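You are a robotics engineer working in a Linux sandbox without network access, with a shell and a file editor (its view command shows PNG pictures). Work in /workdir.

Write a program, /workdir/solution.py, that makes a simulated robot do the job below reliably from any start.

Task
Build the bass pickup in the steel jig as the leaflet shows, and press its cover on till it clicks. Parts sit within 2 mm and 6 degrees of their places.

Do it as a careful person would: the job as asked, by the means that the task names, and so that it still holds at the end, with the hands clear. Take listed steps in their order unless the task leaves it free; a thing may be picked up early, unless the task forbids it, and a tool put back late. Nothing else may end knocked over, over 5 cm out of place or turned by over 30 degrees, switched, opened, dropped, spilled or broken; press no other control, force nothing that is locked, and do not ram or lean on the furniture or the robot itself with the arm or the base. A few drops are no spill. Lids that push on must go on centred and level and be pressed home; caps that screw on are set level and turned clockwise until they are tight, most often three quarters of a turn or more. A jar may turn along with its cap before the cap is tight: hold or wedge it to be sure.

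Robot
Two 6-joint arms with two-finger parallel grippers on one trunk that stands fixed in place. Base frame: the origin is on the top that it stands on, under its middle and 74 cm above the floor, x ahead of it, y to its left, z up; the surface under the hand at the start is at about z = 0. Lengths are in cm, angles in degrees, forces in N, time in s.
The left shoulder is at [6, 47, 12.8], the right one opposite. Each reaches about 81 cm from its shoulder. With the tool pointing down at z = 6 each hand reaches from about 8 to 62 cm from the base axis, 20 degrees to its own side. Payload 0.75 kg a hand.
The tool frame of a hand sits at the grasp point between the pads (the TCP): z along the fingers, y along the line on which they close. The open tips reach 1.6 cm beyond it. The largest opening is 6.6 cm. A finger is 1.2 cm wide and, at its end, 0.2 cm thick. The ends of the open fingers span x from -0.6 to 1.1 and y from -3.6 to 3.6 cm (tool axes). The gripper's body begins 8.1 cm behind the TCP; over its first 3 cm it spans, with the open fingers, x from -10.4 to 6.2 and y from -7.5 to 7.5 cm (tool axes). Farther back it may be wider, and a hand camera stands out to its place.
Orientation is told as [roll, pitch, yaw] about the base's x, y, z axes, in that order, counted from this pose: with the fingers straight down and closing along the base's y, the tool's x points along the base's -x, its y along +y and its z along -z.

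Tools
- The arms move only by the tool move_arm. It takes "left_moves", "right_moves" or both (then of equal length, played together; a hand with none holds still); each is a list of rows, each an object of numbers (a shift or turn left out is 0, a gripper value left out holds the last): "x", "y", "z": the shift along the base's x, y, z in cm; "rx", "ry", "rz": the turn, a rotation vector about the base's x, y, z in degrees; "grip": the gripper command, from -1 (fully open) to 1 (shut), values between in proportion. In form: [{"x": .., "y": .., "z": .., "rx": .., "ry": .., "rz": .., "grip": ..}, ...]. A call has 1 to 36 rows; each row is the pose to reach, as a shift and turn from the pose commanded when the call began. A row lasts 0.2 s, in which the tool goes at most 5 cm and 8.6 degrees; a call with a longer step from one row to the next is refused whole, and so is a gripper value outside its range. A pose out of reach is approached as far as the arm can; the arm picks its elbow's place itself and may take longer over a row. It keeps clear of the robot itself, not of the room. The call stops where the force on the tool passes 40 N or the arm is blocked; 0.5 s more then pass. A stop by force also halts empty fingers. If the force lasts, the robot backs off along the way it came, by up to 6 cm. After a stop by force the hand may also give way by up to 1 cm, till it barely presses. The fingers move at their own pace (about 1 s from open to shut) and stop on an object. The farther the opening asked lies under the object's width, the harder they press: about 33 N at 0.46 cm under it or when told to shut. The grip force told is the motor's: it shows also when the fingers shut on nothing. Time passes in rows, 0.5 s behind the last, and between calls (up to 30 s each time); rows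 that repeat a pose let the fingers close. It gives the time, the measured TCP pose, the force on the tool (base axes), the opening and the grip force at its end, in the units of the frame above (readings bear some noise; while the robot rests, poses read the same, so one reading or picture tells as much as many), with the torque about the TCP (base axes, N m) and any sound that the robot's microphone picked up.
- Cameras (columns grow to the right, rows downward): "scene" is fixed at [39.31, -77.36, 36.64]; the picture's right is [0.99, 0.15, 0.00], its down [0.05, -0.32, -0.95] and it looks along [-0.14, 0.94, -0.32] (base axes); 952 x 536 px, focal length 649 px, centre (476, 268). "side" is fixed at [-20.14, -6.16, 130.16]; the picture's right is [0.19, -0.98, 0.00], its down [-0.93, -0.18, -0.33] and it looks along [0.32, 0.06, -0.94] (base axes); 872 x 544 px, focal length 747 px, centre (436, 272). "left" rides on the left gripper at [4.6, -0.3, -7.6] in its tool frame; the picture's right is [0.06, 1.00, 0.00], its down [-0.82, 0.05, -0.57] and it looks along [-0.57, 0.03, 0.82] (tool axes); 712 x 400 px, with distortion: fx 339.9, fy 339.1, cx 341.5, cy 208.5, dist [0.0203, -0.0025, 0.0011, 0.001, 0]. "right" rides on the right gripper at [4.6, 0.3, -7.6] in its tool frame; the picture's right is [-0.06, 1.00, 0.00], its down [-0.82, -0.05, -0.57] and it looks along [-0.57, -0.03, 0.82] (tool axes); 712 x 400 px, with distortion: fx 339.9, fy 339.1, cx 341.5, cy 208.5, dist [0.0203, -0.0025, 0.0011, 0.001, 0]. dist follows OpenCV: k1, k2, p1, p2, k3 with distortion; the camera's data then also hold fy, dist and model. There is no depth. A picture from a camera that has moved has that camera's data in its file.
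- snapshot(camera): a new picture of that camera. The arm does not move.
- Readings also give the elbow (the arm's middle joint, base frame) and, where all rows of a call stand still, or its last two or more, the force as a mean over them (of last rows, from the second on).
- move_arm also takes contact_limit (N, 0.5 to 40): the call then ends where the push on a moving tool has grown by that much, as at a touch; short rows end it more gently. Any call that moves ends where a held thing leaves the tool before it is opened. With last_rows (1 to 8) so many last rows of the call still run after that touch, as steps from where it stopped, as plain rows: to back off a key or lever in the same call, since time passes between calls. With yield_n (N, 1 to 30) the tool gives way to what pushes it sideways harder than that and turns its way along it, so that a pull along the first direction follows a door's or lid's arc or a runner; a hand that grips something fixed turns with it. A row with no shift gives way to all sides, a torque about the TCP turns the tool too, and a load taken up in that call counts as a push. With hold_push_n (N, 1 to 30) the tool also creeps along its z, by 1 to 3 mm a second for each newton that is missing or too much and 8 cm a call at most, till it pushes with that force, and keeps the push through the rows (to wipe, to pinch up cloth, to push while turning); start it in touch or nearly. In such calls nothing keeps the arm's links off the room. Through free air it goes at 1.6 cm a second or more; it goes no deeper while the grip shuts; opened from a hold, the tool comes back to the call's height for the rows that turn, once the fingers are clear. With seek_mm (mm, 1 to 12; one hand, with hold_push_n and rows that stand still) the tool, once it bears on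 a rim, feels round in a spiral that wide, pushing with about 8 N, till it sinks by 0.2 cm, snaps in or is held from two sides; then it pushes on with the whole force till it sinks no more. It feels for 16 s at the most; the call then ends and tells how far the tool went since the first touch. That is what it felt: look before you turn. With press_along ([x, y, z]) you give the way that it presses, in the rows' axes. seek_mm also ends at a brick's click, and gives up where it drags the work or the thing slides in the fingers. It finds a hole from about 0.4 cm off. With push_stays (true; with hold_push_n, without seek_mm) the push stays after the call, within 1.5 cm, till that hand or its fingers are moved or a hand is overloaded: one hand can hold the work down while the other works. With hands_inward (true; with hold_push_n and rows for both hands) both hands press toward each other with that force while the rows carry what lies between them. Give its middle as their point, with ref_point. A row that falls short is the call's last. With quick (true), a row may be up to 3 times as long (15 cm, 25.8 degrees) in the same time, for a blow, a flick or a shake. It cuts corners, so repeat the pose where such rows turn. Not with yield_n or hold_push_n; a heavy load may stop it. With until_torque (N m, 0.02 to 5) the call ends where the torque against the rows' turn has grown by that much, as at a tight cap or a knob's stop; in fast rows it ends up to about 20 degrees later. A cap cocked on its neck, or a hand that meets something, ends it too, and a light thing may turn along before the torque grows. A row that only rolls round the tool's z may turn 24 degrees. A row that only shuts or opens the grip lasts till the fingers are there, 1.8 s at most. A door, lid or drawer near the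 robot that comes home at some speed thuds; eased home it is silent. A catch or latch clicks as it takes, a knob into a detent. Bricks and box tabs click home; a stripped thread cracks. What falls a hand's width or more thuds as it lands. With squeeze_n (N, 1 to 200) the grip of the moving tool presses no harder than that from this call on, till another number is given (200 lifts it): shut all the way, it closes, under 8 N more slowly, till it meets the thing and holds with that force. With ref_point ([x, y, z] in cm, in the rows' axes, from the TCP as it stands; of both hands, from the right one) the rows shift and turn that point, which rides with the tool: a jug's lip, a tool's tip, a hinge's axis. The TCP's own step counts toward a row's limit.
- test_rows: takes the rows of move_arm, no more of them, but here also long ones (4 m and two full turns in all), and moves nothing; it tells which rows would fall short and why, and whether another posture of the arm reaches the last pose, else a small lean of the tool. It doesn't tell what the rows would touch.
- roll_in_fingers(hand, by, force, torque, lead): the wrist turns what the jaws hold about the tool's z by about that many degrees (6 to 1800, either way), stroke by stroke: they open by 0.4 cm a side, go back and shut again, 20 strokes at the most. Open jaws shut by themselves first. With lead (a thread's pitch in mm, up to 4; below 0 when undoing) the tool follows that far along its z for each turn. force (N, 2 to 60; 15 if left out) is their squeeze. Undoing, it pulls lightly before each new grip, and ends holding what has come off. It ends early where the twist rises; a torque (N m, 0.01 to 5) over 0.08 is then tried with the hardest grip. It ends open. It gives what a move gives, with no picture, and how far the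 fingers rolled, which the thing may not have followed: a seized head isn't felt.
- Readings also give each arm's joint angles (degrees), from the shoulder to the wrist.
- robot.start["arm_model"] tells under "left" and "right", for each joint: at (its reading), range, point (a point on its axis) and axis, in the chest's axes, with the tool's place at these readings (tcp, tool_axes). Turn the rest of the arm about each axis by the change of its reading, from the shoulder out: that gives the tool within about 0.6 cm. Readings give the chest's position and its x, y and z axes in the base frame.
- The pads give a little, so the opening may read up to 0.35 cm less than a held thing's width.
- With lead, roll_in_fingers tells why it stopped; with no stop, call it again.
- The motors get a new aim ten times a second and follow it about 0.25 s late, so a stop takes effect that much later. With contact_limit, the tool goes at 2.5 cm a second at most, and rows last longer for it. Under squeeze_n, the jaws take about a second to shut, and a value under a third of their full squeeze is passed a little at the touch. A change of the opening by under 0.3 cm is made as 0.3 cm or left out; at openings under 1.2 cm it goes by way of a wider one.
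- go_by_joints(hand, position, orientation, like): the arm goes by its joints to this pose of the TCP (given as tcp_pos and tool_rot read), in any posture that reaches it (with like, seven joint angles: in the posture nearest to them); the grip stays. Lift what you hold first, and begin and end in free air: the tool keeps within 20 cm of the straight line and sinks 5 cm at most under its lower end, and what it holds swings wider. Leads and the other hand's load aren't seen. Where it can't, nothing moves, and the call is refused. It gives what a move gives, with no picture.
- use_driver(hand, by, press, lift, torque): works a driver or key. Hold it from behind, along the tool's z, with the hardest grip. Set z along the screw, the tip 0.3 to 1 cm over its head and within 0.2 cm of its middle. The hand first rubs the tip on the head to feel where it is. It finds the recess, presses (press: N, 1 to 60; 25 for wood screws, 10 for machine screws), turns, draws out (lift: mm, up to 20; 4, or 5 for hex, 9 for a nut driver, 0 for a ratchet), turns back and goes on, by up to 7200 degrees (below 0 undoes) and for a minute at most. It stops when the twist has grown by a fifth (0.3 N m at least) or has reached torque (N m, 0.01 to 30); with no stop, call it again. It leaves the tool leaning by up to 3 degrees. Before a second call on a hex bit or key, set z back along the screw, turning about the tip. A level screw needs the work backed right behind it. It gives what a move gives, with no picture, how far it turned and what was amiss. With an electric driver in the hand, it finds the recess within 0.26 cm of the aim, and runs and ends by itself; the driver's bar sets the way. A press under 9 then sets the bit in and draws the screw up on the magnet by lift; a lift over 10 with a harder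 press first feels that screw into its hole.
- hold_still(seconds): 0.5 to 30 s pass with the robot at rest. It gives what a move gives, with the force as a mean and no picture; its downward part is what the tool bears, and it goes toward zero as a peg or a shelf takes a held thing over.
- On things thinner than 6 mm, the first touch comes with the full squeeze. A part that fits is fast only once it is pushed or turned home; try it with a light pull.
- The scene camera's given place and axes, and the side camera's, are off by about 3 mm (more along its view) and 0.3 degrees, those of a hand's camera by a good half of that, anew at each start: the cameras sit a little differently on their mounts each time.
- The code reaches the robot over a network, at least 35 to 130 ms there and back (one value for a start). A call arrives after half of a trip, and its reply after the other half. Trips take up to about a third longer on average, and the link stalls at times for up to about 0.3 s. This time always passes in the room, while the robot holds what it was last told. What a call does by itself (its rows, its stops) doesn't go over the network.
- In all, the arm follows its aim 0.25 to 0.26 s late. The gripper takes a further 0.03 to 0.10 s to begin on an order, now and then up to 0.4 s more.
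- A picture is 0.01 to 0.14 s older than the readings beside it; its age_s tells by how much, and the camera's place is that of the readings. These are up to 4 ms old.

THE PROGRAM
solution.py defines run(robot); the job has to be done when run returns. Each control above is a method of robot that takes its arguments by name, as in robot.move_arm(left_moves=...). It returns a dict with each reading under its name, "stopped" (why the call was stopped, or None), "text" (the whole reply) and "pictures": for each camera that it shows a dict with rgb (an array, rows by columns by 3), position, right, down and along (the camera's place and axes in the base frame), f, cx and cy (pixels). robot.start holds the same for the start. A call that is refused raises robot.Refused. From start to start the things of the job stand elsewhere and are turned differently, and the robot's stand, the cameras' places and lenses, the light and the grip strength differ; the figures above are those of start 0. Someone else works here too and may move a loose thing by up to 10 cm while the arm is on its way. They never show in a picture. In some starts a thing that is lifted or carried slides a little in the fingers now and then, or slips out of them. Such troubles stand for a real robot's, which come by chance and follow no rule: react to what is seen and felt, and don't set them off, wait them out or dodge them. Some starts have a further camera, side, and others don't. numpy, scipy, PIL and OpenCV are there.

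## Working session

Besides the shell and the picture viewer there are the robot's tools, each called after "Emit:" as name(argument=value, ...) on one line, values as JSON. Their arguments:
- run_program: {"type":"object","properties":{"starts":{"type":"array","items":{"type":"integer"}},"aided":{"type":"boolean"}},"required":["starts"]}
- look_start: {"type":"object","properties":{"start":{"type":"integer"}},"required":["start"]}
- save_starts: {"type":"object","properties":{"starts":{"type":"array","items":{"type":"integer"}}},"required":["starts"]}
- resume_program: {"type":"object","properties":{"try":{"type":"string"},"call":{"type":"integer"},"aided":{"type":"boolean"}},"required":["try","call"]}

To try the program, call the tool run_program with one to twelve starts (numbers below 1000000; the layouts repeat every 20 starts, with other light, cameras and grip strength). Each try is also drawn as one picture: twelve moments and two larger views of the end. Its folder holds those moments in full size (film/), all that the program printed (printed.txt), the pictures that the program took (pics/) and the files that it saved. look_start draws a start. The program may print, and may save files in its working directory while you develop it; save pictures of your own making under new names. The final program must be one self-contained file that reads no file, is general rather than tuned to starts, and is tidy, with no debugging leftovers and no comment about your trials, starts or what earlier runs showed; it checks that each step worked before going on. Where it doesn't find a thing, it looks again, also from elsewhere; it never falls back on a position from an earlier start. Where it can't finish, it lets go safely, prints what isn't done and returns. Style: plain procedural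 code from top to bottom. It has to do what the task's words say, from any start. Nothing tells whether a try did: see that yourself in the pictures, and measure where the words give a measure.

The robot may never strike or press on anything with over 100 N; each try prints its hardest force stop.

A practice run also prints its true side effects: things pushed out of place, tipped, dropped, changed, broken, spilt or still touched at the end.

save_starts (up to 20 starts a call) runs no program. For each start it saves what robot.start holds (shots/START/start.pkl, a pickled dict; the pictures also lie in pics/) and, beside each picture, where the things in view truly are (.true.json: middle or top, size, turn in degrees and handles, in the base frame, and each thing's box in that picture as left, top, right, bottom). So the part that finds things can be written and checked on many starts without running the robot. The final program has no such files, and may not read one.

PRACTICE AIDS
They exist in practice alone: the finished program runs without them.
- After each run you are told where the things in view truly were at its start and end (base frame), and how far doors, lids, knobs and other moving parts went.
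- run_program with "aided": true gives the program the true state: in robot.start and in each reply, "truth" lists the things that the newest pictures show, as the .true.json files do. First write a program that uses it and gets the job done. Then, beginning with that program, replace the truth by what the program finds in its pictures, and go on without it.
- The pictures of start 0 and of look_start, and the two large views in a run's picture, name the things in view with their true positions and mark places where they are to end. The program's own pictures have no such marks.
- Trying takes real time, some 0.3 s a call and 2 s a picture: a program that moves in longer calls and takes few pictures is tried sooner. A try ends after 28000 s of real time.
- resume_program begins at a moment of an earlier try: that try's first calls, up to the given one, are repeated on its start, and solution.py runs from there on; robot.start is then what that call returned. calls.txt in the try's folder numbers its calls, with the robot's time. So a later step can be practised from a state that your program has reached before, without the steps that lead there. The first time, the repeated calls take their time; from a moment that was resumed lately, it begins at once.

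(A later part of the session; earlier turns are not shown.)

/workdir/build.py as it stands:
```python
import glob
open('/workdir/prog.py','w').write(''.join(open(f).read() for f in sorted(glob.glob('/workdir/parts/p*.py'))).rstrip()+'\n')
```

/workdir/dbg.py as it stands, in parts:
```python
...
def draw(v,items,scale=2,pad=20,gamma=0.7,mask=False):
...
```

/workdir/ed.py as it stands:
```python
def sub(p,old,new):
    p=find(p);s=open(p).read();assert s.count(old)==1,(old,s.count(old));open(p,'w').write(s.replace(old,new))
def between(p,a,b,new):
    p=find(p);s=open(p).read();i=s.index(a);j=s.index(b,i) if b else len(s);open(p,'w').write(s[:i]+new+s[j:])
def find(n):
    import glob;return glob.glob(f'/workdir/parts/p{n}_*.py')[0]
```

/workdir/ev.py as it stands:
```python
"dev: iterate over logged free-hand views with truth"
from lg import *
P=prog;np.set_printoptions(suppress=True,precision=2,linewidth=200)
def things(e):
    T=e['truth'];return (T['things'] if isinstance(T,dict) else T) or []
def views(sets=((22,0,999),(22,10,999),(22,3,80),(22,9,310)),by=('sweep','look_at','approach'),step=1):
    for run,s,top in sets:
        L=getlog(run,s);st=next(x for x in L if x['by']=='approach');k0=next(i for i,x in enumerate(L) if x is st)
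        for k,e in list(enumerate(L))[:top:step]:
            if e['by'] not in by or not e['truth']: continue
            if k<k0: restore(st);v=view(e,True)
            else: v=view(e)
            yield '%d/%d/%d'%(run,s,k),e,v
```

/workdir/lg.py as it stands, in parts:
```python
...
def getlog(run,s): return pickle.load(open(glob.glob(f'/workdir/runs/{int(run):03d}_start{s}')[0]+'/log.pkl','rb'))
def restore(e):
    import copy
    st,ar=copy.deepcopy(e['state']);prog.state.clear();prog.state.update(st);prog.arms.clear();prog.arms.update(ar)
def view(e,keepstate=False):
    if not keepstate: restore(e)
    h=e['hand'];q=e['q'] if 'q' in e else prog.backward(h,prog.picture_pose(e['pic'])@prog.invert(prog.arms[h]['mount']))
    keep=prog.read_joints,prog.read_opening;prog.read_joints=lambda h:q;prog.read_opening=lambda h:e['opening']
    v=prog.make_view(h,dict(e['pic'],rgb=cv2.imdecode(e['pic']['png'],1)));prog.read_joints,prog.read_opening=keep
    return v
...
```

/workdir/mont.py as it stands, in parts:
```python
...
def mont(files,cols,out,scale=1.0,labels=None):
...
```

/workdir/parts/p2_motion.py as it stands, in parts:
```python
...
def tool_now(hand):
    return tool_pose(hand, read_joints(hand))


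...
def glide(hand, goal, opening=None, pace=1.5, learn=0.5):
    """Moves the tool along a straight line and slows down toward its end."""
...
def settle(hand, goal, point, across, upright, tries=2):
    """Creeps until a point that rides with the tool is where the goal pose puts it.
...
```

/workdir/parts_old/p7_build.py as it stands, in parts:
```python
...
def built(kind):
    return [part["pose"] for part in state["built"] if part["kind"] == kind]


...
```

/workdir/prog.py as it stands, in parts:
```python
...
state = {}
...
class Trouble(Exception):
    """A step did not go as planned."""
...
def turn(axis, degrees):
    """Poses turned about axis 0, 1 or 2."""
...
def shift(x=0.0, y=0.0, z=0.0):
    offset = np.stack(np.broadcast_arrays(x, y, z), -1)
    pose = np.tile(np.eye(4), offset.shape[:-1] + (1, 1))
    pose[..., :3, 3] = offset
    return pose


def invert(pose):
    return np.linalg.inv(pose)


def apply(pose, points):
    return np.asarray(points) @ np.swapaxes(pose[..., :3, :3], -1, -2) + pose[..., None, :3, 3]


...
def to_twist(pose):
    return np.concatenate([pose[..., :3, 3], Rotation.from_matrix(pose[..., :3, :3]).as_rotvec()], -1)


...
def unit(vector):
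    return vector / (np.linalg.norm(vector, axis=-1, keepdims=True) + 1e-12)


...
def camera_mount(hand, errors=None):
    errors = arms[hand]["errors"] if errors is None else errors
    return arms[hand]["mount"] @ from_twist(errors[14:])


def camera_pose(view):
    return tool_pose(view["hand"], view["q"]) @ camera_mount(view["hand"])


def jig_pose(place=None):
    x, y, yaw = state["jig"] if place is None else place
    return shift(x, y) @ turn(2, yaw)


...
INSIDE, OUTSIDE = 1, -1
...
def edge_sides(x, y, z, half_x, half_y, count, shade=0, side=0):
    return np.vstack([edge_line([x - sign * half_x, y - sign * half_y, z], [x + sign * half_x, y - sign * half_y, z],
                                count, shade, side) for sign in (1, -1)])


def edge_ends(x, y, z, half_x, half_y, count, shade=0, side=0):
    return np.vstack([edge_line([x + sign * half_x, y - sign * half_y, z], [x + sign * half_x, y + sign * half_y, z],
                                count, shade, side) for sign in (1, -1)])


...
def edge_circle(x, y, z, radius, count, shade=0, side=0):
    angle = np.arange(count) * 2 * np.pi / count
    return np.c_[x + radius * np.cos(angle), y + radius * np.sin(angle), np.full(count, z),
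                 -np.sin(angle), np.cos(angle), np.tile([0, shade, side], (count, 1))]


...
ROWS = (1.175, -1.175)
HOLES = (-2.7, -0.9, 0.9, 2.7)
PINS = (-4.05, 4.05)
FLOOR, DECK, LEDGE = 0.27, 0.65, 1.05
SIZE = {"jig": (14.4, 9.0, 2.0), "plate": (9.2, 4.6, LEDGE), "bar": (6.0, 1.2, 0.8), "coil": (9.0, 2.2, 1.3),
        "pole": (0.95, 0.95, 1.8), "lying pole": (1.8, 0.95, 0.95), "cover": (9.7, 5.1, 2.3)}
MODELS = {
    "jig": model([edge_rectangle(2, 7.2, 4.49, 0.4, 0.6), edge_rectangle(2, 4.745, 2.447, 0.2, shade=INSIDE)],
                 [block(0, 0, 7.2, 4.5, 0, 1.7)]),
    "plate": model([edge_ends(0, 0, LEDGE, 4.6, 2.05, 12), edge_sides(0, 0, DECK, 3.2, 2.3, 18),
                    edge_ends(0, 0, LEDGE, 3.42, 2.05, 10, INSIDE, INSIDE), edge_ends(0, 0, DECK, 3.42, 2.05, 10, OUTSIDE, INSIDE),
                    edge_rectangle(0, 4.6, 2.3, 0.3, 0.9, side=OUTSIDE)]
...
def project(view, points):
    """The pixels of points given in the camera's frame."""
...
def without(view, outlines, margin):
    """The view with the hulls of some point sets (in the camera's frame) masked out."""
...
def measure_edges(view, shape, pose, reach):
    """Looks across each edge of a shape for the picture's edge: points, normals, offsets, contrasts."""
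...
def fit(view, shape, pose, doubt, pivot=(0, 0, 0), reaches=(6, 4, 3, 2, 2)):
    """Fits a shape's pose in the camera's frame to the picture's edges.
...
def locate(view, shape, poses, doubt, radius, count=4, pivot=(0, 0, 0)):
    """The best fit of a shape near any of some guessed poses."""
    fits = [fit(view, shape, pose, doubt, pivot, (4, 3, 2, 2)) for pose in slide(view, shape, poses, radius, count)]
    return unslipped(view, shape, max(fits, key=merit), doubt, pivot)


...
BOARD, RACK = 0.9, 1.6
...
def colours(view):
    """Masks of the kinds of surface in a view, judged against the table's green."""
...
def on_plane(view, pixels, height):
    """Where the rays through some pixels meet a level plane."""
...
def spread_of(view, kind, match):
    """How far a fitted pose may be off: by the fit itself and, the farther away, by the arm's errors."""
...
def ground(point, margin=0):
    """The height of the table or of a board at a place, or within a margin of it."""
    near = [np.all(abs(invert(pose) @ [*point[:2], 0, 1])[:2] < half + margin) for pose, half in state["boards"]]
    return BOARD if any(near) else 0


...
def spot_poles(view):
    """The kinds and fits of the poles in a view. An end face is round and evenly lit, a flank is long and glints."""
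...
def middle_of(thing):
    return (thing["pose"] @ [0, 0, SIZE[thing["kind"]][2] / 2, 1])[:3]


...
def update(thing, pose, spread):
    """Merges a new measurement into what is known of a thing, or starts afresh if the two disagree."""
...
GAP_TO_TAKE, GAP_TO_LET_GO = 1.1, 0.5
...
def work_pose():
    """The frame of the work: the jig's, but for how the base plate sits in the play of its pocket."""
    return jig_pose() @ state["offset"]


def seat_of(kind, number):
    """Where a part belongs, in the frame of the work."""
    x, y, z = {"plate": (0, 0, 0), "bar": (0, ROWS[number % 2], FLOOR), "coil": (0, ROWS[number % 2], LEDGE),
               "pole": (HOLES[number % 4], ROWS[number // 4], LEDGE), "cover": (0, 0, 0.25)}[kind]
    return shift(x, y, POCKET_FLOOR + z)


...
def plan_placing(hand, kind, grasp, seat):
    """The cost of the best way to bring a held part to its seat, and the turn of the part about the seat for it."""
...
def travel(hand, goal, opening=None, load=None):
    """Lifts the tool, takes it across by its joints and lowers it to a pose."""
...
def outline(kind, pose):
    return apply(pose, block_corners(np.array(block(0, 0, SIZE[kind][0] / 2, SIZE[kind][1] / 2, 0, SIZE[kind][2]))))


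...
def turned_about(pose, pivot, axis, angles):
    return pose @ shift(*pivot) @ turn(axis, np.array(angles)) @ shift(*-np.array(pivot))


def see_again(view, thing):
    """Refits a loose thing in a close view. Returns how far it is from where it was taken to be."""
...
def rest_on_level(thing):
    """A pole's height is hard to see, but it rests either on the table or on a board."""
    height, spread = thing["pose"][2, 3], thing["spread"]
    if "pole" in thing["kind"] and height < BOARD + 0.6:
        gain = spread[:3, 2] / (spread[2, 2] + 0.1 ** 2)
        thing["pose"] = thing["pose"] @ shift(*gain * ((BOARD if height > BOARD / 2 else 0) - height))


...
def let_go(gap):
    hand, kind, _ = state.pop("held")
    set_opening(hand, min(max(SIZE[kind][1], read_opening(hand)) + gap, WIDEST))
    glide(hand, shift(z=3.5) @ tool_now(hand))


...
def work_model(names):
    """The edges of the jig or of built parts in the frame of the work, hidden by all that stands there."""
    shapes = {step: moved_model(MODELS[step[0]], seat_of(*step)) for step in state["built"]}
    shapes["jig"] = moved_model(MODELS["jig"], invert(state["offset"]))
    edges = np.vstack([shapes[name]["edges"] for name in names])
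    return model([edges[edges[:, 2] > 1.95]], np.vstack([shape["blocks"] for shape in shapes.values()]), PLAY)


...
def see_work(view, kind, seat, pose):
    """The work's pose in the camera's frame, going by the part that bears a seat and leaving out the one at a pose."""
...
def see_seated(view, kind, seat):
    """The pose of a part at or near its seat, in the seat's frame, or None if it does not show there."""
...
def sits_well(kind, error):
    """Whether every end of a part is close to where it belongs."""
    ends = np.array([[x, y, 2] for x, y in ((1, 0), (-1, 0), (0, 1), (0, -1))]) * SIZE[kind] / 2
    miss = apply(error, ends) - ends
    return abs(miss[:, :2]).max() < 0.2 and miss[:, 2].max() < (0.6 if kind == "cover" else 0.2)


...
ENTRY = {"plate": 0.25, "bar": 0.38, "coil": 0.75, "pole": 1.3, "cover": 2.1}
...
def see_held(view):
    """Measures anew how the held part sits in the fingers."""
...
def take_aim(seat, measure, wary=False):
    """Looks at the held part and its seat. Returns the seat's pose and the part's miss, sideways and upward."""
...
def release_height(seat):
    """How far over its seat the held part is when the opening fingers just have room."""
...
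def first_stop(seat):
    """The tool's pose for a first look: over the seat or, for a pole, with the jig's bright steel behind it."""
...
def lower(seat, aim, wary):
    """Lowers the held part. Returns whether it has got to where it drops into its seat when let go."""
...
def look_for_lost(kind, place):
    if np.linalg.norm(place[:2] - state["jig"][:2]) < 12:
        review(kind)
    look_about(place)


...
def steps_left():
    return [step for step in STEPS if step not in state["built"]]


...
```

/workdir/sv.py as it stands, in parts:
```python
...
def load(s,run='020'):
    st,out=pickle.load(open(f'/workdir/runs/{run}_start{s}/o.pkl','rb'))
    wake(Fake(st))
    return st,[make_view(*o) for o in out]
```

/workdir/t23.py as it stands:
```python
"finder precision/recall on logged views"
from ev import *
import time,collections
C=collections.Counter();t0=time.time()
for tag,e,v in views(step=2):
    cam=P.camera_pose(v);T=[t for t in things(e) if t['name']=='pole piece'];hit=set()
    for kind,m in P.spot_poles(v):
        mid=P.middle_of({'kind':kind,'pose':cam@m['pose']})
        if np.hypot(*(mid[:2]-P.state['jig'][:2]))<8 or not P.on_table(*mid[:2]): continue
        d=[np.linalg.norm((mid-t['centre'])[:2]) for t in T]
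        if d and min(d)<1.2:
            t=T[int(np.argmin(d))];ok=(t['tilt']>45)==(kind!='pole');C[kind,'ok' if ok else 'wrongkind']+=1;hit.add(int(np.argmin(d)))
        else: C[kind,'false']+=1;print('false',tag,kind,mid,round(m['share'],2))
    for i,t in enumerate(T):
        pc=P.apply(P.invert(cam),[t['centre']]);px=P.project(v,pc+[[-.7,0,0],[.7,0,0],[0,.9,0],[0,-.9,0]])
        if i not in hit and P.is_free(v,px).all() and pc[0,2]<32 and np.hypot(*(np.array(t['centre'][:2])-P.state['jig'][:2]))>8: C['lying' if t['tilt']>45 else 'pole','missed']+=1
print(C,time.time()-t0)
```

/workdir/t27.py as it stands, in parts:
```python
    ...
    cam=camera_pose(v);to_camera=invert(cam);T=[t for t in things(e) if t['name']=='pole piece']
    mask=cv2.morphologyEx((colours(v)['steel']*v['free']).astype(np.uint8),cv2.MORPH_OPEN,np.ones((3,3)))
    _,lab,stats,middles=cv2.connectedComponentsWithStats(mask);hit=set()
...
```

View /workdir/tmp/v.png

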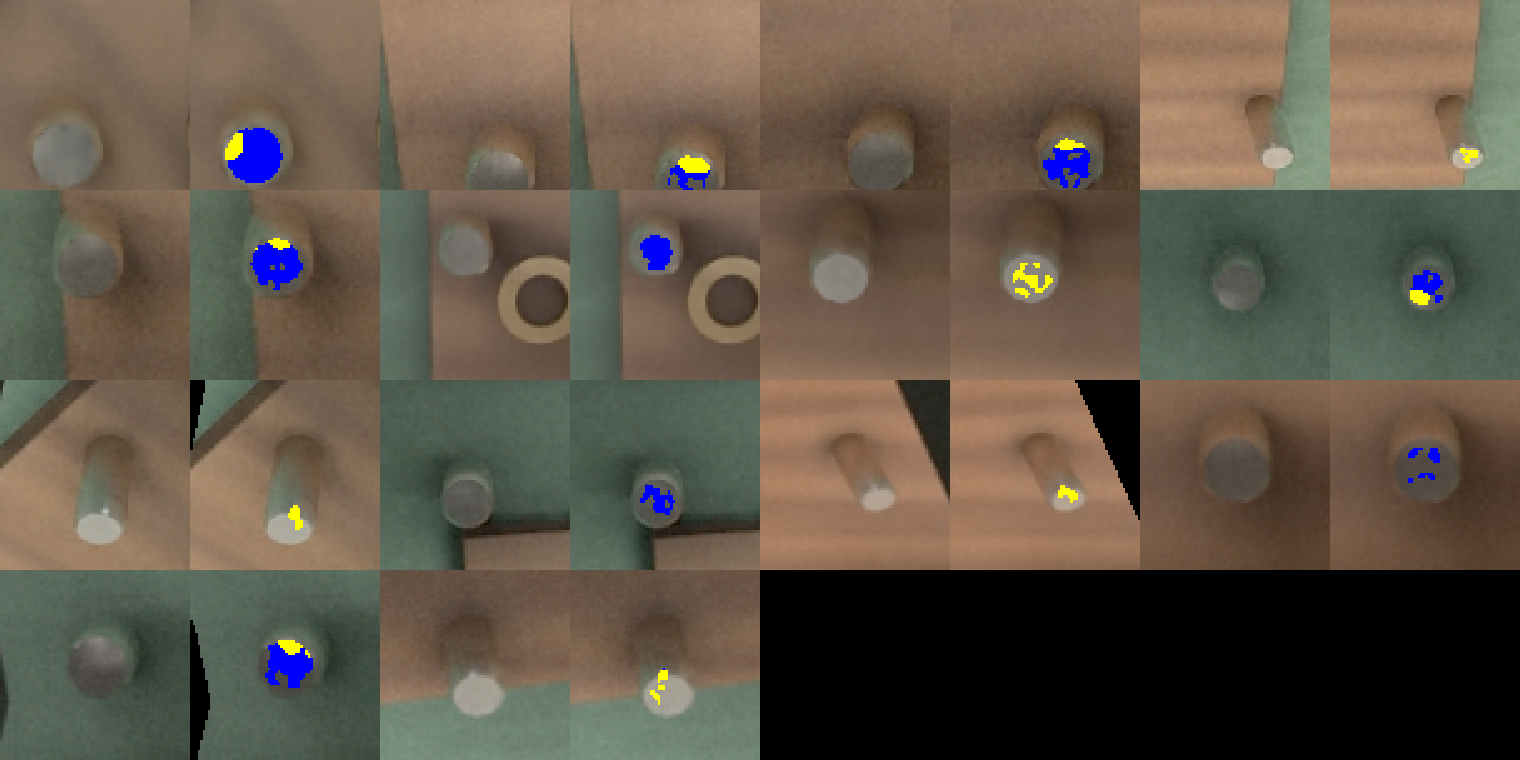

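```bash
cd /workdir && python3 - <<'EOF'
from ed import sub
sub(4,'''            "steel": grey & (light > -0.3),
''','''            "steel": grey & (light > -0.3),
            "polished": (abs(red - 0.27) < 0.11) & (blue > 0.04) & (light > -1),
''')
EOF
python3 build.py; sed -i "s/colours(v)\['steel'\]/colours(v)['polished']/" t27.py; python3 t27.py | tail -60; python3 - <<'EOF'
import pickle,numpy as np
np.set_printoptions(suppress=True,precision=2,linewidth=200)
R,tags=pickle.load(open('/workdir/tmp/blobs.pkl','rb'))
st=(R[:,3]>.28)&(R[:,4]<.58)&(R[:,5]<1.45)&(R[:,6]>.88)
ly=(R[:,3]>.17)&(R[:,3]<.5)&(R[:,4]>.58)&(R[:,4]<1.2)&(R[:,5]>1.7)&(R[:,7]>1.3)
for c in (0,1,-1):
    for cut in (0,1):
        s=(R[:,0]==c)&(R[:,1]==cut);print(c,cut,s.sum(),(st&s).sum(),(ly&s).sum())
for i in np.flatnonzero((R[:,1]==0)&((st!=(R[:,0]==0))|(ly!=(R[:,0]==1)))): print(tags[i],R[i])
EOF
```

```text
0 407
   d [ 9.81 11.01 11.19 15.04 21.51 26.19 28.37 28.82 30.66]
   r0 [0.35 0.37 0.38 0.41 0.43 0.45 0.49 0.5  0.53]
   r1 [0.37 0.39 0.41 0.44 0.46 0.48 0.53 0.55 0.62]
   ratio [1.   1.01 1.01 1.03 1.05 1.08 1.23 1.3  1.79]
   fill [0.94 0.97 0.97 0.98 0.99 0.99 1.   1.   1.  ]
   shine [1.   1.01 1.01 1.02 1.04 1.07 1.35 1.53 2.06]
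   share [0.62 0.79 0.87 1.   1.   1.   1.   1.   1.  ]
1 82
   d [ 9.73 10.02 10.27 13.98 18.37 24.84 28.54 30.17 39.5 ]
   r0 [0.34 0.36 0.36 0.38 0.4  0.43 0.46 0.48 0.55]
   r1 [0.9  0.91 0.91 0.93 0.94 0.96 0.99 1.   1.14]
   ratio [1.72 1.89 2.   2.24 2.38 2.47 2.58 2.62 2.71]
   fill [0.94 0.94 0.94 0.96 0.97 0.97 0.98 0.98 0.98]
   shine [1.36 1.44 1.55 1.71 1.79 1.85 2.06 2.14 2.17]
   share [0.29 0.36 0.38 0.49 0.55 0.62 0.71 0.77 0.85]
-1 82
   d [10.32 10.59 11.33 17.03 21.78 26.66 30.06 30.77 31.59]
   r0 [0.07 0.1  0.11 0.17 0.23 0.34 0.71 0.77 0.95]
   r1 [0.21 0.22 0.23 0.32 0.49 0.68 1.27 1.35 1.52]
   ratio [ 1.05  1.07  1.1   1.51  1.92  2.63  4.08  5.03 13.92]
   fill [0.47 0.59 0.63 0.79 0.86 0.91 0.94 0.95 0.98]
   shine [1.   1.01 1.01 1.02 1.04 1.06 1.18 1.76 1.89]
   share [0.18 0.21 0.26 0.47 0.58 0.68 0.92 1.   1.  ]
0 0 407 404 0
0 1 47 26 0
1 0 82 0 81
1 1 16 2 7
-1 0 82 3 0
-1 1 111 2 2
('26/1/8', array([480.5, 327. ])) [-1.    0.   28.67  0.42  0.44  1.05  0.98  1.05  1.  ]
('26/7/12', array([334.88, 127.22])) [ 0.    0.   25.55  0.53  0.59  1.1   0.99  1.09  1.  ]
('26/9/30', array([342.24, 256.45])) [-1.    0.   20.36  0.39  0.41  1.06  0.92  1.1   0.79]
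('26/9/38', array([293.24, 256.58])) [-1.    0.   20.12  0.39  0.51  1.3   0.92  1.09  0.58]
('26/9/71', array([212.86, 392.15])) [ 0.    0.   22.6   0.35  0.62  1.79  0.94  1.03  0.94]
('22/0/92', array([529.92, 369.26])) [ 0.    0.   21.89  0.39  0.56  1.45  0.98  1.03  0.96]
('22/10/81', array([416.3, 389.3])) [ 1.    0.   20.87  0.55  0.94  1.72  0.97  1.67  0.67]
```

```bash
cd /workdir && cat > /tmp/e3.py <<'EOF'
import sys;sys.path.insert(0,'/workdir')
from ed import sub,between
between(4,'def spot_poles(','def middle_of(','''def spot_poles(view, level=None):
    """The kinds and fits of the poles in a view: patches of polished steel, round if one stands, oblong if it lies."""
    to_camera, found = invert(camera_pose(view)), []
    mask = cv2.morphologyEx(colours(view)["polished"] * view["free"], cv2.MORPH_OPEN, np.ones((3, 3)))
    _, labels, stats, middles = cv2.connectedComponentsWithStats(mask)
    cut_off = labels[cv2.erode(view["free"], np.ones((5, 5)), borderValue=0) == 0]
    for label in np.setdiff1d(np.flatnonzero((stats[:, 4] > 30) & (stats[:, 4] < 4000)), cut_off):
        rows, columns = np.nonzero(labels == label)
        fullness = len(rows) / (4 * np.pi * np.sqrt(np.linalg.det(np.cov(rows, columns) + np.eye(2) / 12)))
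        light = view["image"][rows, columns].mean(1)
        glints = np.percentile(light, 90) > 1.3 * np.median(light)
        for kind, top, (shortest, longest) in (("pole", 1.8, (0.33, 0.6)), ("lying pole", 0.7, (0.8, 1.25))):
            base = ground(on_plane(view, middles[label], top + BOARD / 2)[0]) if level is None else level
            points = on_plane(view, np.c_[columns, rows], base + top)[:, :2]
            spreads, axes = np.linalg.eigh(np.cov(points.T))
            narrow, wide = 2 * np.sqrt(abs(spreads))
            if fullness > 0.925 and 0.3 < narrow < 0.57 and shortest < wide < longest and (glints or kind == "pole"):
                yaw = 0 if kind == "pole" else np.degrees(np.arctan2(axes[1, 1], axes[0, 1]))
                found.append((kind, {"pose": to_camera @ shift(*points.mean(0), base) @ turn(2, yaw), "share": fullness,
                                     "count": len(rows), "knowledge": np.diag([30.0, 30, 30, 100, 100, 20]) ** 2}))
    return found


''')
sub(3,'''                   + [edge_sides(0, y, DECK, 2.8, 0.725, 10, INSIDE) for y in ROWS],
''','''                   + [edge_sides(0, y, DECK, 2.8, 0.725, 10, INSIDE) for y in ROWS]
                   + [edge_circle(x, y, LEDGE, 0.155, 20, INSIDE, OUTSIDE) for x in PINS for y in ROWS],
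''')
sub(5,'''"coil": (0, ROWS[number % 2], LEDGE),
               "pole": (HOLES[number % 4], ROWS[number // 4], LEDGE), "cover": (0, 0, 0.25)}[kind]''','''"coil": (0, ROWS[number % 2], LEDGE + 0.1),
               "pole": (HOLES[number % 4], ROWS[number // 4], LEDGE), "cover": (0, 0, 0.25)}[kind]''')
between(7,'def see_again(','def rest_on_level(','''def see_again(view, thing):
    """Finds a loose thing again in a close view. Returns how far it is from where it was taken to be."""
    kind, camera, before = thing["kind"], camera_pose(view), middle_of(thing)
    expected = invert(camera) @ thing["pose"]
    if "pole" in kind:
        matches = [match for seen, match in spot_poles(view, thing["pose"][2, 3])
                   if seen == kind and np.linalg.norm((match["pose"] - expected)[:3, 3]) < 1.2]
    else:
        top, lean = (0, 0, SIZE[kind][2]), thing.get("lean", 0.02 if kind == "bar" else 0.1)
        poses = turned_about(expected, top, 0, (0, -15, 15, -30, 30) if kind == "coil" else (0,))
        match = locate(view, MODELS[kind], poses, [0.5, 0.5, 0.35, lean, lean, 0.08], int(300 / expected[2, 3]), 2 * len(poses), top)
        matches = [match] if match["share"] > 0.55 and match["count"] > 0.3 * len(MODELS[kind]["edges"]) else []
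    if not matches:
        return np.inf
    update(thing, camera @ matches[0]["pose"], spread_of(view, kind, matches[0]))
    return np.linalg.norm(middle_of(thing) - before)


''')
sub(7,'''    bearers = {"pole": [("coil", int(seat[1, 3] < 0))], "cover": built}.get(kind, built[:1])
''','''    bearers = [("coil", int(seat[1, 3] < 0))] if kind == "pole" else [step for step in built if step[0] != "bar"]
''')
sub(7,'''    return abs(miss[:, :2]).max() < 0.2 and miss[:, 2].max() < (0.6 if kind == "cover" else 0.2)''',
'''    sideways, upward = {"coil": (0.3, 0.35), "cover": (0.3, 0.55)}.get(kind, (0.2, 0.22))
    return abs(miss[:, :2]).max() < sideways and miss[:, 2].max() < upward''')
sub(7,'edge_circle(0, 0, 1.3, 0.85, 24)','edge_circle(0, 0, 1.4, 0.85, 24)')
sub(7,'''ENTRY = {"plate": 0.25, "bar": 0.38, "coil": 0.75, "pole": 1.3, "cover": 2.1}
''','''# The heights over its seat at which a part has to pass something closely.
RIMS = {"plate": [0.25], "bar": [0.38], "coil": [0.75], "pole": [1.4], "cover": [2.2, 0.9]}
''')
sub(7,'lifts[np.argmax(free)] > ENTRY[kind] + 0.15','lifts[np.argmax(free)] > RIMS[kind][-1] + 0.15')
sub(7,'part = shift(z=ENTRY[kind] + 1.2) @ seat','part = shift(z=RIMS[kind][0] + 1.2) @ seat')
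between(7,'def lower(','def look_for_lost(','''def lower(seat, aim, rim, wary):
    """Lowers the held part. Returns its height once it is past a rim or would drop past it, and None if it catches."""
    hand, kind, grasp = state["held"]
    depth = max(release_height(seat), rim - 0.55)
    glide(hand, shift(z=depth) @ aim @ grasp, pace=0.3, learn=0)
    for step in range(3):
        aim, sideways, height = take_aim(seat, kind != "pole", wary)
        grasp = state["held"][2]
        if (height < rim - 0.27 and sideways < 0.22) or \\
                (depth > rim - 0.45 and height < rim + 0.1 and sideways < 0.08 + 0.015 * step):
            return height
        if step == 2 or sideways > (0.14 if kind == "pole" else 0.35):
            break
        if kind != "pole" and sideways > 0.08:
            settle(hand, shift(z=height) @ aim @ grasp, invert(grasp)[:3, 3], 0.04, 1, 1)
        if height > depth + 0.2 and (kind == "pole" or sideways < 0.08 or height > rim + 0.1):
            glide(hand, shift(z=depth - height) @ tool_now(hand), pace=0.3, learn=0)
    glide(hand, shift(z=max(rim + 0.7 - height, 0.3)) @ tool_now(hand), pace=0.6)
    return None


def pass_rim(seat, rim):
    """Lines the held part up by what the camera shows and lowers it past a rim. Returns its height then."""
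    hand, kind, _ = state["held"]
    for attempt in range(5):
        if attempt and kind == "pole":
            glide(hand, first_stop(seat))
        aim, sideways, height = take_aim(seat, True)
        wary = kind == "pole" and attempt < 3
        for step in range(3):
            if sideways == np.inf or (sideways < 0.08 + 0.02 * step and height < rim + 0.6):
                break
            grasp = state["held"][2]
            hover = shift(z=rim + 0.35) @ aim @ grasp
            if sideways > 0.3 or height > rim + 0.6:
                glide(hand, hover, pace=0.5)
            settle(hand, hover, invert(grasp)[:3, 3], 0.06, 0.22)
            aim, sideways, height = take_aim(seat, kind != "pole", wary)
        if sideways > 0.25:
            glide(hand, shift(z=0.5) @ tool_now(hand))
            continue
        height = lower(seat, aim, rim, wary)
        if height is not None:
            return height
    raise Trouble("the %s does not go into its seat" % kind)


def insert(seat):
    """Carries the held part to its seat, lowers it in and lets go."""
    hand, kind, grasp = state["held"]
    seat = seat @ plan_placing(hand, kind, grasp, work_pose() @ seat)[1]
    travel(hand, first_stop(seat), load=outline(kind, invert(grasp)))
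    for rim in RIMS[kind]:
        height = pass_rim(seat, rim)
    lift = release_height(seat)
    if lift + 0.2 < height < rim - 0.27 and kind != "cover":
        glide(hand, shift(z=lift - height) @ tool_now(hand), pace=0.35, learn=0)
    let_go(GAP_TO_LET_GO)


''')
EOF
python3 /tmp/e3.py; python3 build.py; cat > t29.py <<'EOF'
"replay see_work/see_seated sequentially for coils"
from ev import *
import copy
for run,s in ((26,1),(26,7),(26,9)):
  L=getlog(run,s);off=None;out=[]
  for k,e in enumerate(L):
    if e['by'] not in('take_aim','inspect'): continue
    restore(e);S=P.state;step=P.steps_left()[0]
    if step[0] not in('bar','coil'): continue
    v=view(e);seat=P.seat_of(*step)
    if off is not None: S['offset']=off
    if e['by']=='take_aim':
        P.see_held(v);w=P.see_work(v,step[0],seat,P.invert(S['held'][2]@P.camera_mount(e['hand'])))
        out.append('%d:%.1f/%.1f'%(k,(P.invert(P.jig_pose())@P.camera_pose(v)@w)[0,3]*10,S['offset'][0,3]*10))
    else:
        r=P.see_seated(v,step[0],seat);t=P.to_twist(r);out.append('\n  %d %s seated %s %s %s\n'%(k,step,t[:3]*10,np.degrees(t[3:]),P.sits_well(step[0],r)))
    off=S['offset']
  print(run,s,' '.join(out))
EOF
python3 t29.py; sed -i 's/views(step=2)/views(sets=((26,1,999),(26,3,999),(26,7,999),(22,9,310)),step=2)/' t23.py; python3 t23.py
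```

```text
26 1 33:0.8/0.5 34:1.1/0.5 35:0.9/0.4 36:0.8/0.4 37:1.0/0.4 38:1.1/0.4 39:0.9/0.3 
  40 ('bar', 0) seated [-0.61 -0.28 -0.26] [-0.03 -0.64  0.24] True
 43:0.3/0.3 44:0.6/0.3 45:0.5/0.3 46:0.3/0.2 
  47 ('bar', 1) seated [0.27 0.21 0.06] [-0.06  0.44  0.61] True
 50:0.3/-0.1 51:0.3/-0.2 52:0.3/-0.2 53:0.3/-0.1 54:-0.0/-0.2 55:-0.2/-0.3 56:0.1/-0.3 57:0.3/-0.3 
  58 ('coil', 0) seated [-1.29 -0.05  2.17] [-0.04  1.77  0.03] False
 61:0.0/-0.3 62:0.3/-0.4 63:0.1/-0.4 
  64 ('coil', 0) seated [-0.53 -0.3   0.82] [0.52 0.3  0.22] True
 67:-1.4/-0.9 68:0.6/-0.6 69:-0.1/-0.6 70:-0.2/-0.7 71:-0.2/-0.7 72:-0.2/-0.8 73:-0.1/-0.8 74:-0.3/-0.8 
  75 ('coil', 0) seated [-0.92 -0.38  0.74] [-0.28  0.58 -0.17] True
 78:0.1/-0.5 79:0.5/-0.5 80:0.1/-0.5 81:0.2/-0.5 82:-0.2/-0.6 
  83 ('coil', 0) seated [-1.09 -0.03  0.89] [ 0.51  0.95 -0.05] True
 86:-0.5/-0.7 87:-0.4/-0.8 88:-2.3/-1.7 89:-1.5/-1.7 
  90 ('coil', 0) seated [1.29 0.34 1.33] [0.24 0.96 0.01] True
 93:-1.3/-1.7 94:-1.4/-1.7 95:-1.4/-1.7 96:0.0/-0.9 97:-0.0/-0.9 98:-0.2/-0.9 99:-0.0/-0.9 
  100 ('coil', 0) seated [-1.04 -0.27  0.54] [ 0.79 -0.33 -0.11] True
 103:0.0/-0.2 104:0.1/-0.2 105:0.3/-0.2 106:-0.1/-0.3 
  107 ('coil', 1) seated [ 0.19  0.18 -0.4 ] [ 0.32 -0.17  0.08] True

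26 7 38:0.3/-0.0 39:0.7/0.0 40:0.3/-0.0 
  41 ('bar', 0) seated [-0.03 -0.18 -0.06] [-0.26 -0.45 -0.15] True
 44:0.1/-0.0 45:0.4/-0.0 46:0.4/-0.1 
  47 ('bar', 1) seated [-0.21 -0.08 -0.26] [-0.03 -0.2   0.04] True
 50:0.2/-0.1 51:0.3/-0.2 52:0.1/-0.2 
  53 ('coil', 0) seated [-0.58 -0.21  0.81] [-0.17  0.57  0.32] True
 56:0.5/-0.0 57:0.7/-0.0 58:0.6/-0.1 59:0.0/-0.1 
  60 ('coil', 0) seated [-0.89 -0.14  0.51] [-0.2   0.73  0.13] True
 63:-0.1/-0.1 64:-0.1/-0.2 65:-0.0/-0.2 
  66 ('coil', 0) seated [-0.78 -0.61  0.52] [-0.14  0.64  0.27] True
 69:-0.0/-0.2 70:-0.0/-0.1 71:-0.2/-0.0 72:-0.3/0.1 73:-0.2/0.2 
  74 ('coil', 1) seated [0.18 0.42 0.09] [-0.76  0.41  0.18] True

26 9 32:-0.2/-0.5 33:0.5/-0.3 34:0.5/-0.1 35:0.4/-0.1 36:0.8/0.3 
  37 ('bar', 0) seated [-0.47 -0.04 -0.66] [-0.27 -0.66  0.06] True
 40:0.3/0.3 41:0.1/0.2 42:0.5/0.2 43:0.3/0.1 
  44 ('bar', 1) seated [-0.04  0.38 -0.05] [0.12 0.12 0.07] True
 47:-0.0/0.1 48:-0.0/0.0 49:-0.3/-0.2 
  50 ('coil', 0) seated [-0.5  -0.24  0.27] [-0.12  0.69  0.3 ] True
 53:-0.4/-0.2 54:-0.2/-0.2 55:-0.4/-0.2 56:-0.1/-0.2 
  57 ('coil', 1) seated [0.59 0.2  0.35] [-0.57  0.23 -0.01] True

false 26/1/8 pole [ 20.67 -23.67   0.9 ] 0.98
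false 26/1/8 pole [ 28.8  -18.26   1.8 ] 0.98
false 26/1/118 pole [ 20.72 -23.8    0.9 ] 0.98
false 26/1/118 pole [ 23.2 -19.7   1.8] 0.98
false 26/1/134 pole [ 28.52 -18.84   1.8 ] 0.99
false 26/1/144 pole [37.25 -3.69  1.8 ] 0.97
false 26/1/152 pole [37.03 -3.83  1.8 ] 0.98
false 22/9/274 pole [ 40.1  -28.22   0.9 ] 0.94
Counter({('pole', 'ok'): 118, ('lying pole', 'ok'): 22, ('pole', 'missed'): 16, ('pole', 'false'): 8}) 5.467438697814941
```

```bash
cd /workdir && cat > t30.py <<'EOF'
from ev import *
L=getlog(26,1);ims=[]
for k,x0 in ((88,-.07),(93,-.17),(96,-.17),(58,-.03)):
    e=L[k];v=view(e);S=P.state;step=P.steps_left()[0];seat=P.seat_of(*step);S['offset'][0,3]=x0
    if 'held' in S: P.see_held(v);part=P.invert(S['held'][2]@P.camera_mount(e['hand']))
    else: part=P.invert(P.camera_pose(v))@P.work_pose()@seat
    w=P.see_work(v,'coil',seat,part);vv=P.without(v,[P.outline('coil',part)],5);sh=P.work_model(S['built'])
    for dx in (-.12,0,.12,.24):
        m=P.fit(vv,sh,w@P.shift(dx),[.1,.1,.02,.002,.002,.012],reaches=(4,3,2,2));print(k,dx,(P.invert(P.jig_pose())@P.camera_pose(v)@m['pose'])[:3,3]*10,m['share'],m['count'])
    ims.append(draw(vv,[(P.work_model(['jig']+S['built']),w)],scale=3,pad=None)[:780,600:1400])
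mont(ims,2,'tmp/v.png',1)
EOF
python3 t30.py
```

```text
88 -0.12 [-3.4  -0.39  0.05] 0.8579345 55
88 0 [-2.26 -0.41  0.05] 0.8883738 54
88 0.12 [-0.63 -0.39  0.06] 0.84745765 59
88 0.24 [-0.56 -0.42  0.05] 0.84745765 59
93 -0.12 [-2.77 -0.4   0.12] 0.9006603 61
93 0 [-1.34 -0.43  0.13] 0.91803277 61
93 0.12 [ 0.26 -0.41  0.13] 0.8852459 61
93 0.24 [ 0.67 -0.4   0.13] 0.8833333 60
96 -0.12 [-2.01 -0.32  0.31] 0.6440678 59
96 0 [-0.28 -0.38  0.33] 0.7758621 58
96 0.12 [ 1.09 -0.26  0.31] 0.5988026 63
96 0.24 [ 2.25 -0.34  0.32] 0.61435306 58
58 -0.12 [-0.85 -0.4   0.5 ] 0.588315 152
58 0 [ 0.11 -0.33  0.56] 0.80263156 152
58 0.12 [ 0.24 -0.34  0.58] 0.7894737 152
58 0.24 [ 2.54 -0.34  0.52] 0.60288155 151
```

View /workdir/tmp/v.png

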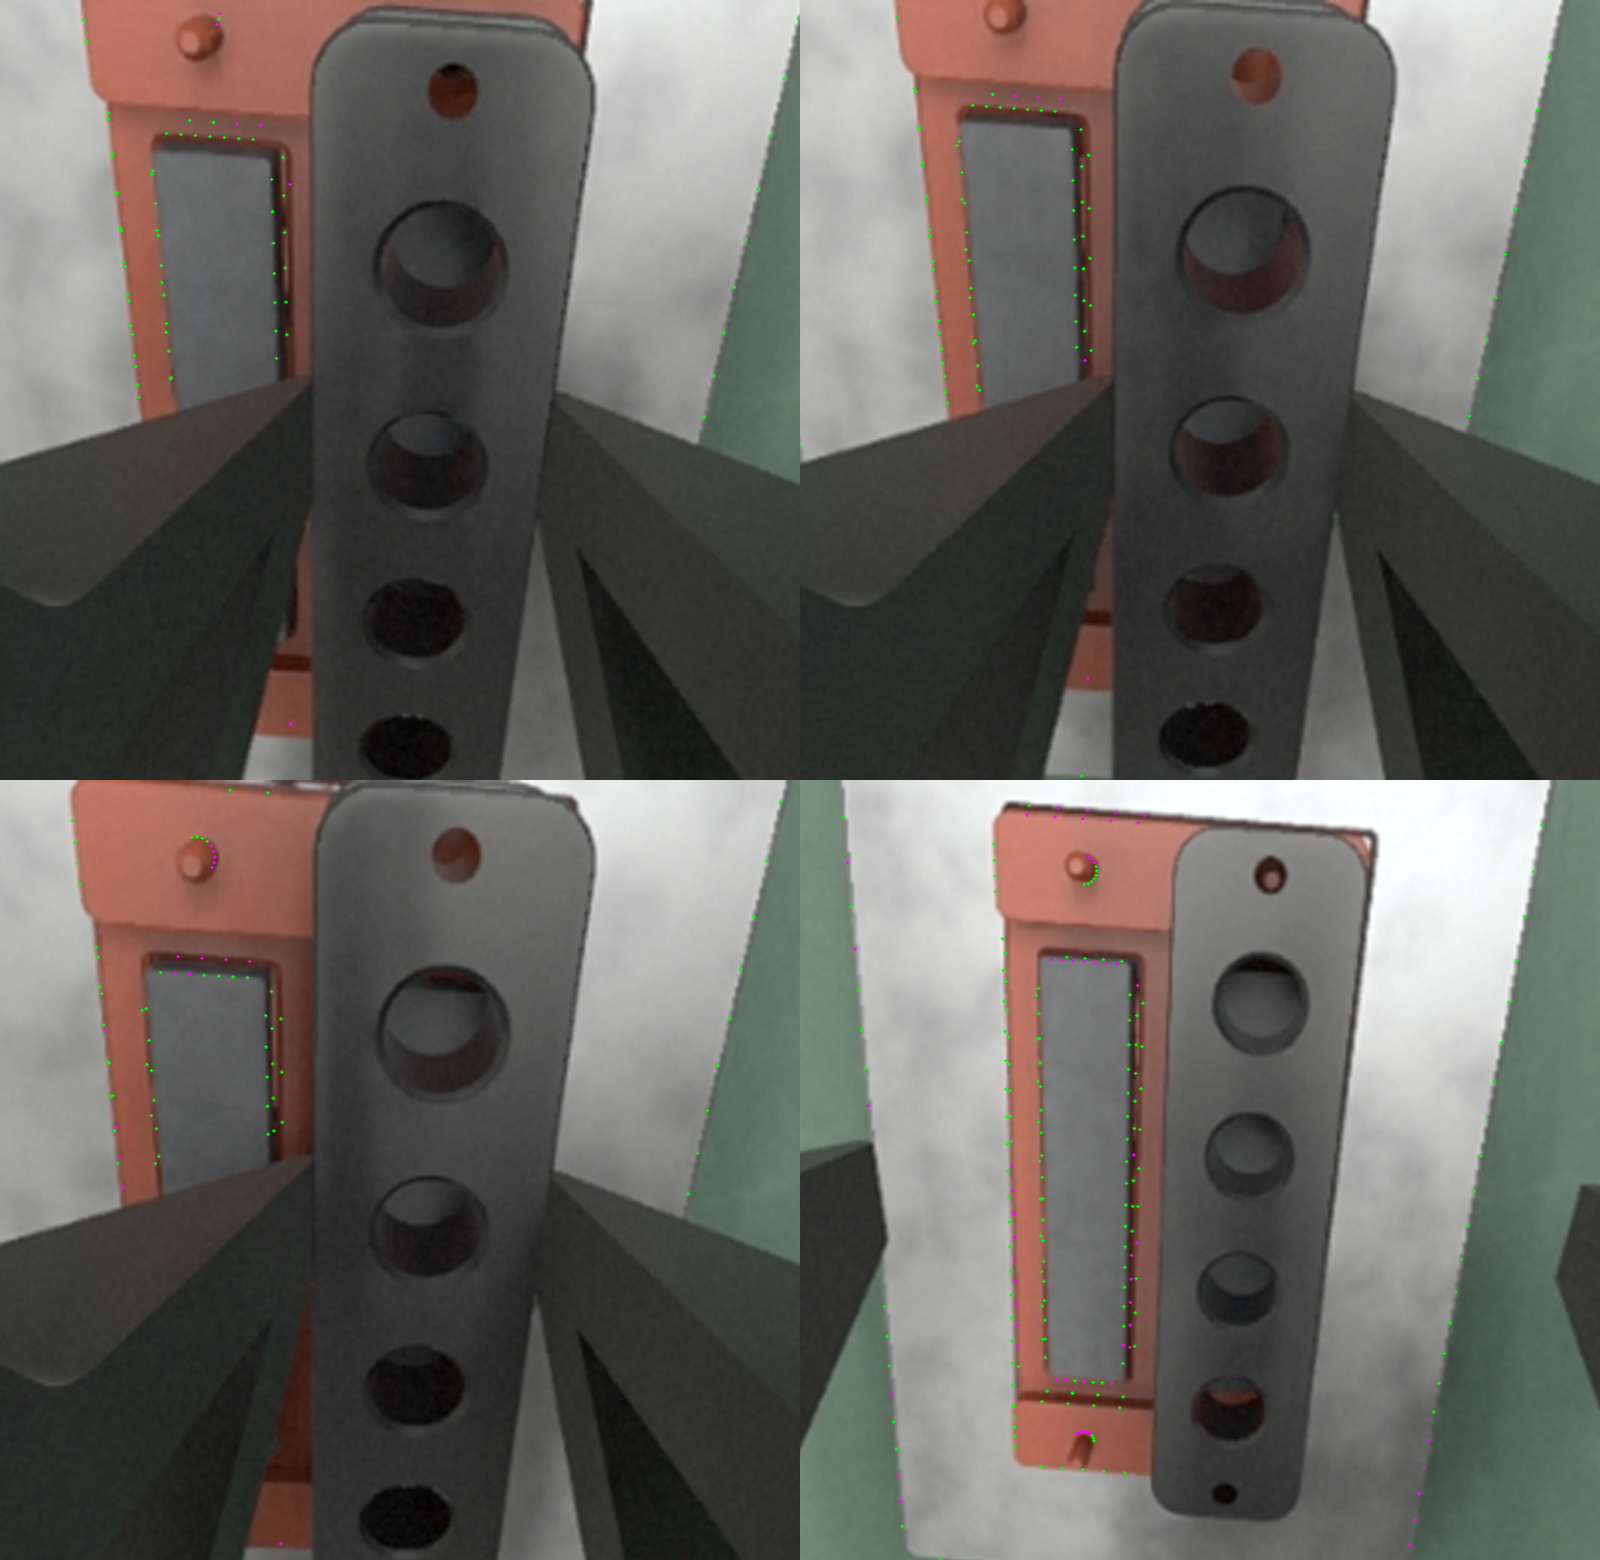

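```bash
cd /workdir && python3 - <<'EOF'
from ed import sub
sub(3,'edge_ends(0, 0, LEDGE, 3.42, 2.05, 10, INSIDE, INSIDE)','edge_ends(0, 0, LEDGE, 3.42, 2.05, 16, INSIDE)')
EOF
python3 build.py; cat > t31.py <<'EOF'
"per-group residuals of the plate model"
from ev import *
from prog import *
import collections
G=collections.defaultdict(list);E=MODELS['plate']['edges']
def grp(p):
    x,y,z=abs(p[0]),abs(p[1]),p[2]
    if abs(z-LEDGE)<.01:
        if np.hypot(x-4.05,y-1.175)<.2: return 'pin'
        return 'end' if x>4.55 else 'ledge in' if x<3.5 else 'ledge side'
    return 'z%.2f %s'%(z,'x%.2f'%x if any(abs(x-a)<1e-6 for a in(4.6,3.42,3.035)) else 'y%.2f'%y)
for run,s in ((26,1),(26,3),(26,7),(26,9),(22,0),(22,10),(22,3),(22,9)):
  for k,e in enumerate(getlog(run,s)[:60]):
    f={t[0]:t for t in e['fits']};b=e['state'][0]['built']
    if e['by']=='approach' and 'again' in f and f['again'][1]=='plate': pose=f['again'][2]
    elif e['by']=='inspect' and 'insp' in f and f['insp'][1]=='plate': pose=f['insp'][2]
    elif e['by']=='take_aim' and not b and 'held' in f: pose=f['held'][2]
    else: continue
    v=view(e);m=fit(v,MODELS['plate'],pose,[.3,.3,.3,.05,.05,.05],reaches=(3,2,2,2));pose=m['pose']
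    pts,n,off,c=measure_edges(v,MODELS['plate'],pose,2.5);px=project(v,apply(pose,pts))
    for p,nn,o,cc,q in zip(pts,n,off,c,px):
        g=grp(p);sx,sy=np.sign(p[:2])
        d=lambda u:(project(v,apply(pose,[p+.01*np.array(u)]))[0]-q)@nn/.01
        if g=='pin':
            r=unit(p[:2]-[4.05*sx,1.175*sy]);G[g].append([o,cc,d([*r,0]),d([0,0,1]),d([sx,0,0]),d([0,sy,0])])
        else: G[g].append([o,cc,d([sx,0,0]) if g in('end','ledge in') or ' x' in g else d([0,sy,0]),d([0,0,1])])
for g,R in G.items():
    R=np.array(R);ok=R[:,1]>.04;A=R[ok,2:];b=R[ok,0];w=np.ones(len(b))
    for _ in range(8):
        x=np.linalg.solve((A.T*w)@A+20*np.eye(A.shape[1]),A.T@(w*b));w=1/(1+((b-A@x)/.5)**2)
    print('%-14s n %4d found %.2f agree %.2f -> %.2f  corr mm %s'%(g,len(R),ok.mean(),(abs(b)<.8).mean(),(abs(b-A@x)<.8).mean(),x*10))
EOF
python3 t31.py
```

```text
end            n 1628 found 1.00 agree 0.98 -> 0.98  corr mm [ 0.02 -0.1 ]
z0.65 y2.30    n 2614 found 1.00 agree 0.91 -> 0.93  corr mm [ 0.13 -0.25]
ledge in       n 2368 found 0.98 agree 0.95 -> 0.95  corr mm [-0.03 -0.06]
z0.65 x3.42    n  740 found 0.98 agree 0.97 -> 0.97  corr mm [-0.12  0.13]
z0.00 x4.60    n  518 found 1.00 agree 0.81 -> 0.85  corr mm [0.36 1.09]
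ledge side     n  784 found 1.00 agree 0.89 -> 0.91  corr mm [ 0.24 -0.64]
z0.58 x3.04    n  592 found 1.00 agree 1.00 -> 1.00  corr mm [-0.02  0.06]
z0.27 x3.04    n  592 found 1.00 agree 1.00 -> 1.00  corr mm [ 0.1 -0.1]
z0.27 y1.81    n 1480 found 0.97 agree 0.86 -> 0.91  corr mm [-0.18  0.59]
z0.65 y0.45    n 1480 found 1.00 agree 0.80 -> 0.80  corr mm [-0.1   0.02]
z0.65 y1.90    n 1480 found 0.99 agree 0.89 -> 0.91  corr mm [-0.22  0.6 ]
pin            n 2893 found 1.00 agree 0.90 -> 0.97  corr mm [-0.05  0.19  0.12 -0.12]
```

```bash
cd /workdir && python3 - <<'EOF'
from ed import sub
sub(3,'LEDGE, 0.155, 20','LEDGE, 0.15, 20')
EOF
python3 build.py; sed -i 's/((26,1),(26,7),(26,9))/((26,1),(26,3))/' t29.py; python3 t29.py
```

```text
26 1 33:0.8/0.5 34:0.4/0.5 35:0.9/0.4 36:0.3/0.4 37:0.4/0.4 38:0.3/0.4 39:0.3/0.4 
  40 ('bar', 0) seated [-0.53 -0.28 -0.26] [-0.02 -0.6   0.22] True
 43:0.5/0.4 44:0.6/0.3 45:0.6/0.3 46:0.3/0.2 
  47 ('bar', 1) seated [0.25 0.21 0.04] [-0.06  0.46  0.62] True
 50:0.3/-0.1 51:0.3/-0.1 52:0.3/-0.2 53:0.3/-0.1 54:0.0/-0.1 55:-0.1/-0.2 56:0.1/-0.3 57:0.4/-0.3 
  58 ('coil', 0) seated [-1.28 -0.12  2.14] [-0.01  1.76  0.07] False
 61:0.1/-0.3 62:0.4/-0.3 63:0.1/-0.3 
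  64 ('coil', 0) seated [-0.07 -0.31  0.77] [0.54 0.32 0.18] True
 67:0.3/-0.4 68:0.6/-0.4 69:-0.2/-0.5 70:-0.2/-0.6 71:-0.1/-0.6 72:-0.1/-0.6 73:-0.1/-0.7 74:-0.3/-0.7 
  75 ('coil', 0) seated [-0.7  -0.4   0.67] [-0.26  0.63 -0.16] True
 78:0.4/-0.7 79:0.5/-0.6 80:0.1/-0.6 81:0.2/-0.6 82:-0.2/-0.6 
  83 ('coil', 0) seated [-1.03 -0.04  0.89] [ 0.51  0.91 -0.02] True
 86:-0.3/-0.7 87:-0.4/-0.8 88:-0.5/-0.8 89:0.2/-0.7 
  90 ('coil', 0) seated [-0.93  0.28  1.21] [0.29 0.67 0.12] True
 93:0.4/-0.3 94:0.5/-0.2 95:0.5/-0.2 96:0.1/-0.2 97:0.2/-0.3 98:0.2/-0.4 99:0.3/-0.4 
  100 ('coil', 0) seated [-0.46 -0.44  0.22] [ 0.81 -0.21  0.23] True
 103:0.6/-0.2 104:0.1/-0.2 105:0.3/-0.2 106:-0.0/-0.3 
  107 ('coil', 1) seated [ 0.19  0.18 -0.39] [ 0.3  -0.15  0.09] True

26 3 32:-0.2/-0.6 33:-0.2/-0.6 34:0.2/0.1 
  35 ('bar', 0) seated [ 0.38 -0.69 -0.43] [-0.24 -0.04  0.06] True
 38:0.3/0.3 39:0.7/0.4 40:0.5/0.4 41:-0.1/0.3 42:-0.2/0.1 43:-0.1/0.1 44:-0.3/0.0 45:-0.2/0.0 46:-0.4/-0.0 47:-0.3/-0.0 48:-0.4/-0.2 
  49 ('bar', 1) seated [-0.07  0.05 -0.44] [0.32 0.31 0.01] True
 52:-0.6/-0.4 53:-0.6/-0.4 54:-0.5/-0.5 55:-0.5/-0.5 56:-0.6/-0.5 
  57 ('coil', 0) seated [ 0.03 -0.75  0.02] [-0.69  0.26  0.08] True
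 60:-0.2/-0.2 61:-0.1/0.0 62:-0.3/0.1 
  63 ('coil', 1) seated [0.16 0.35 0.33] [-0.41  0.06  0.1 ] True
```

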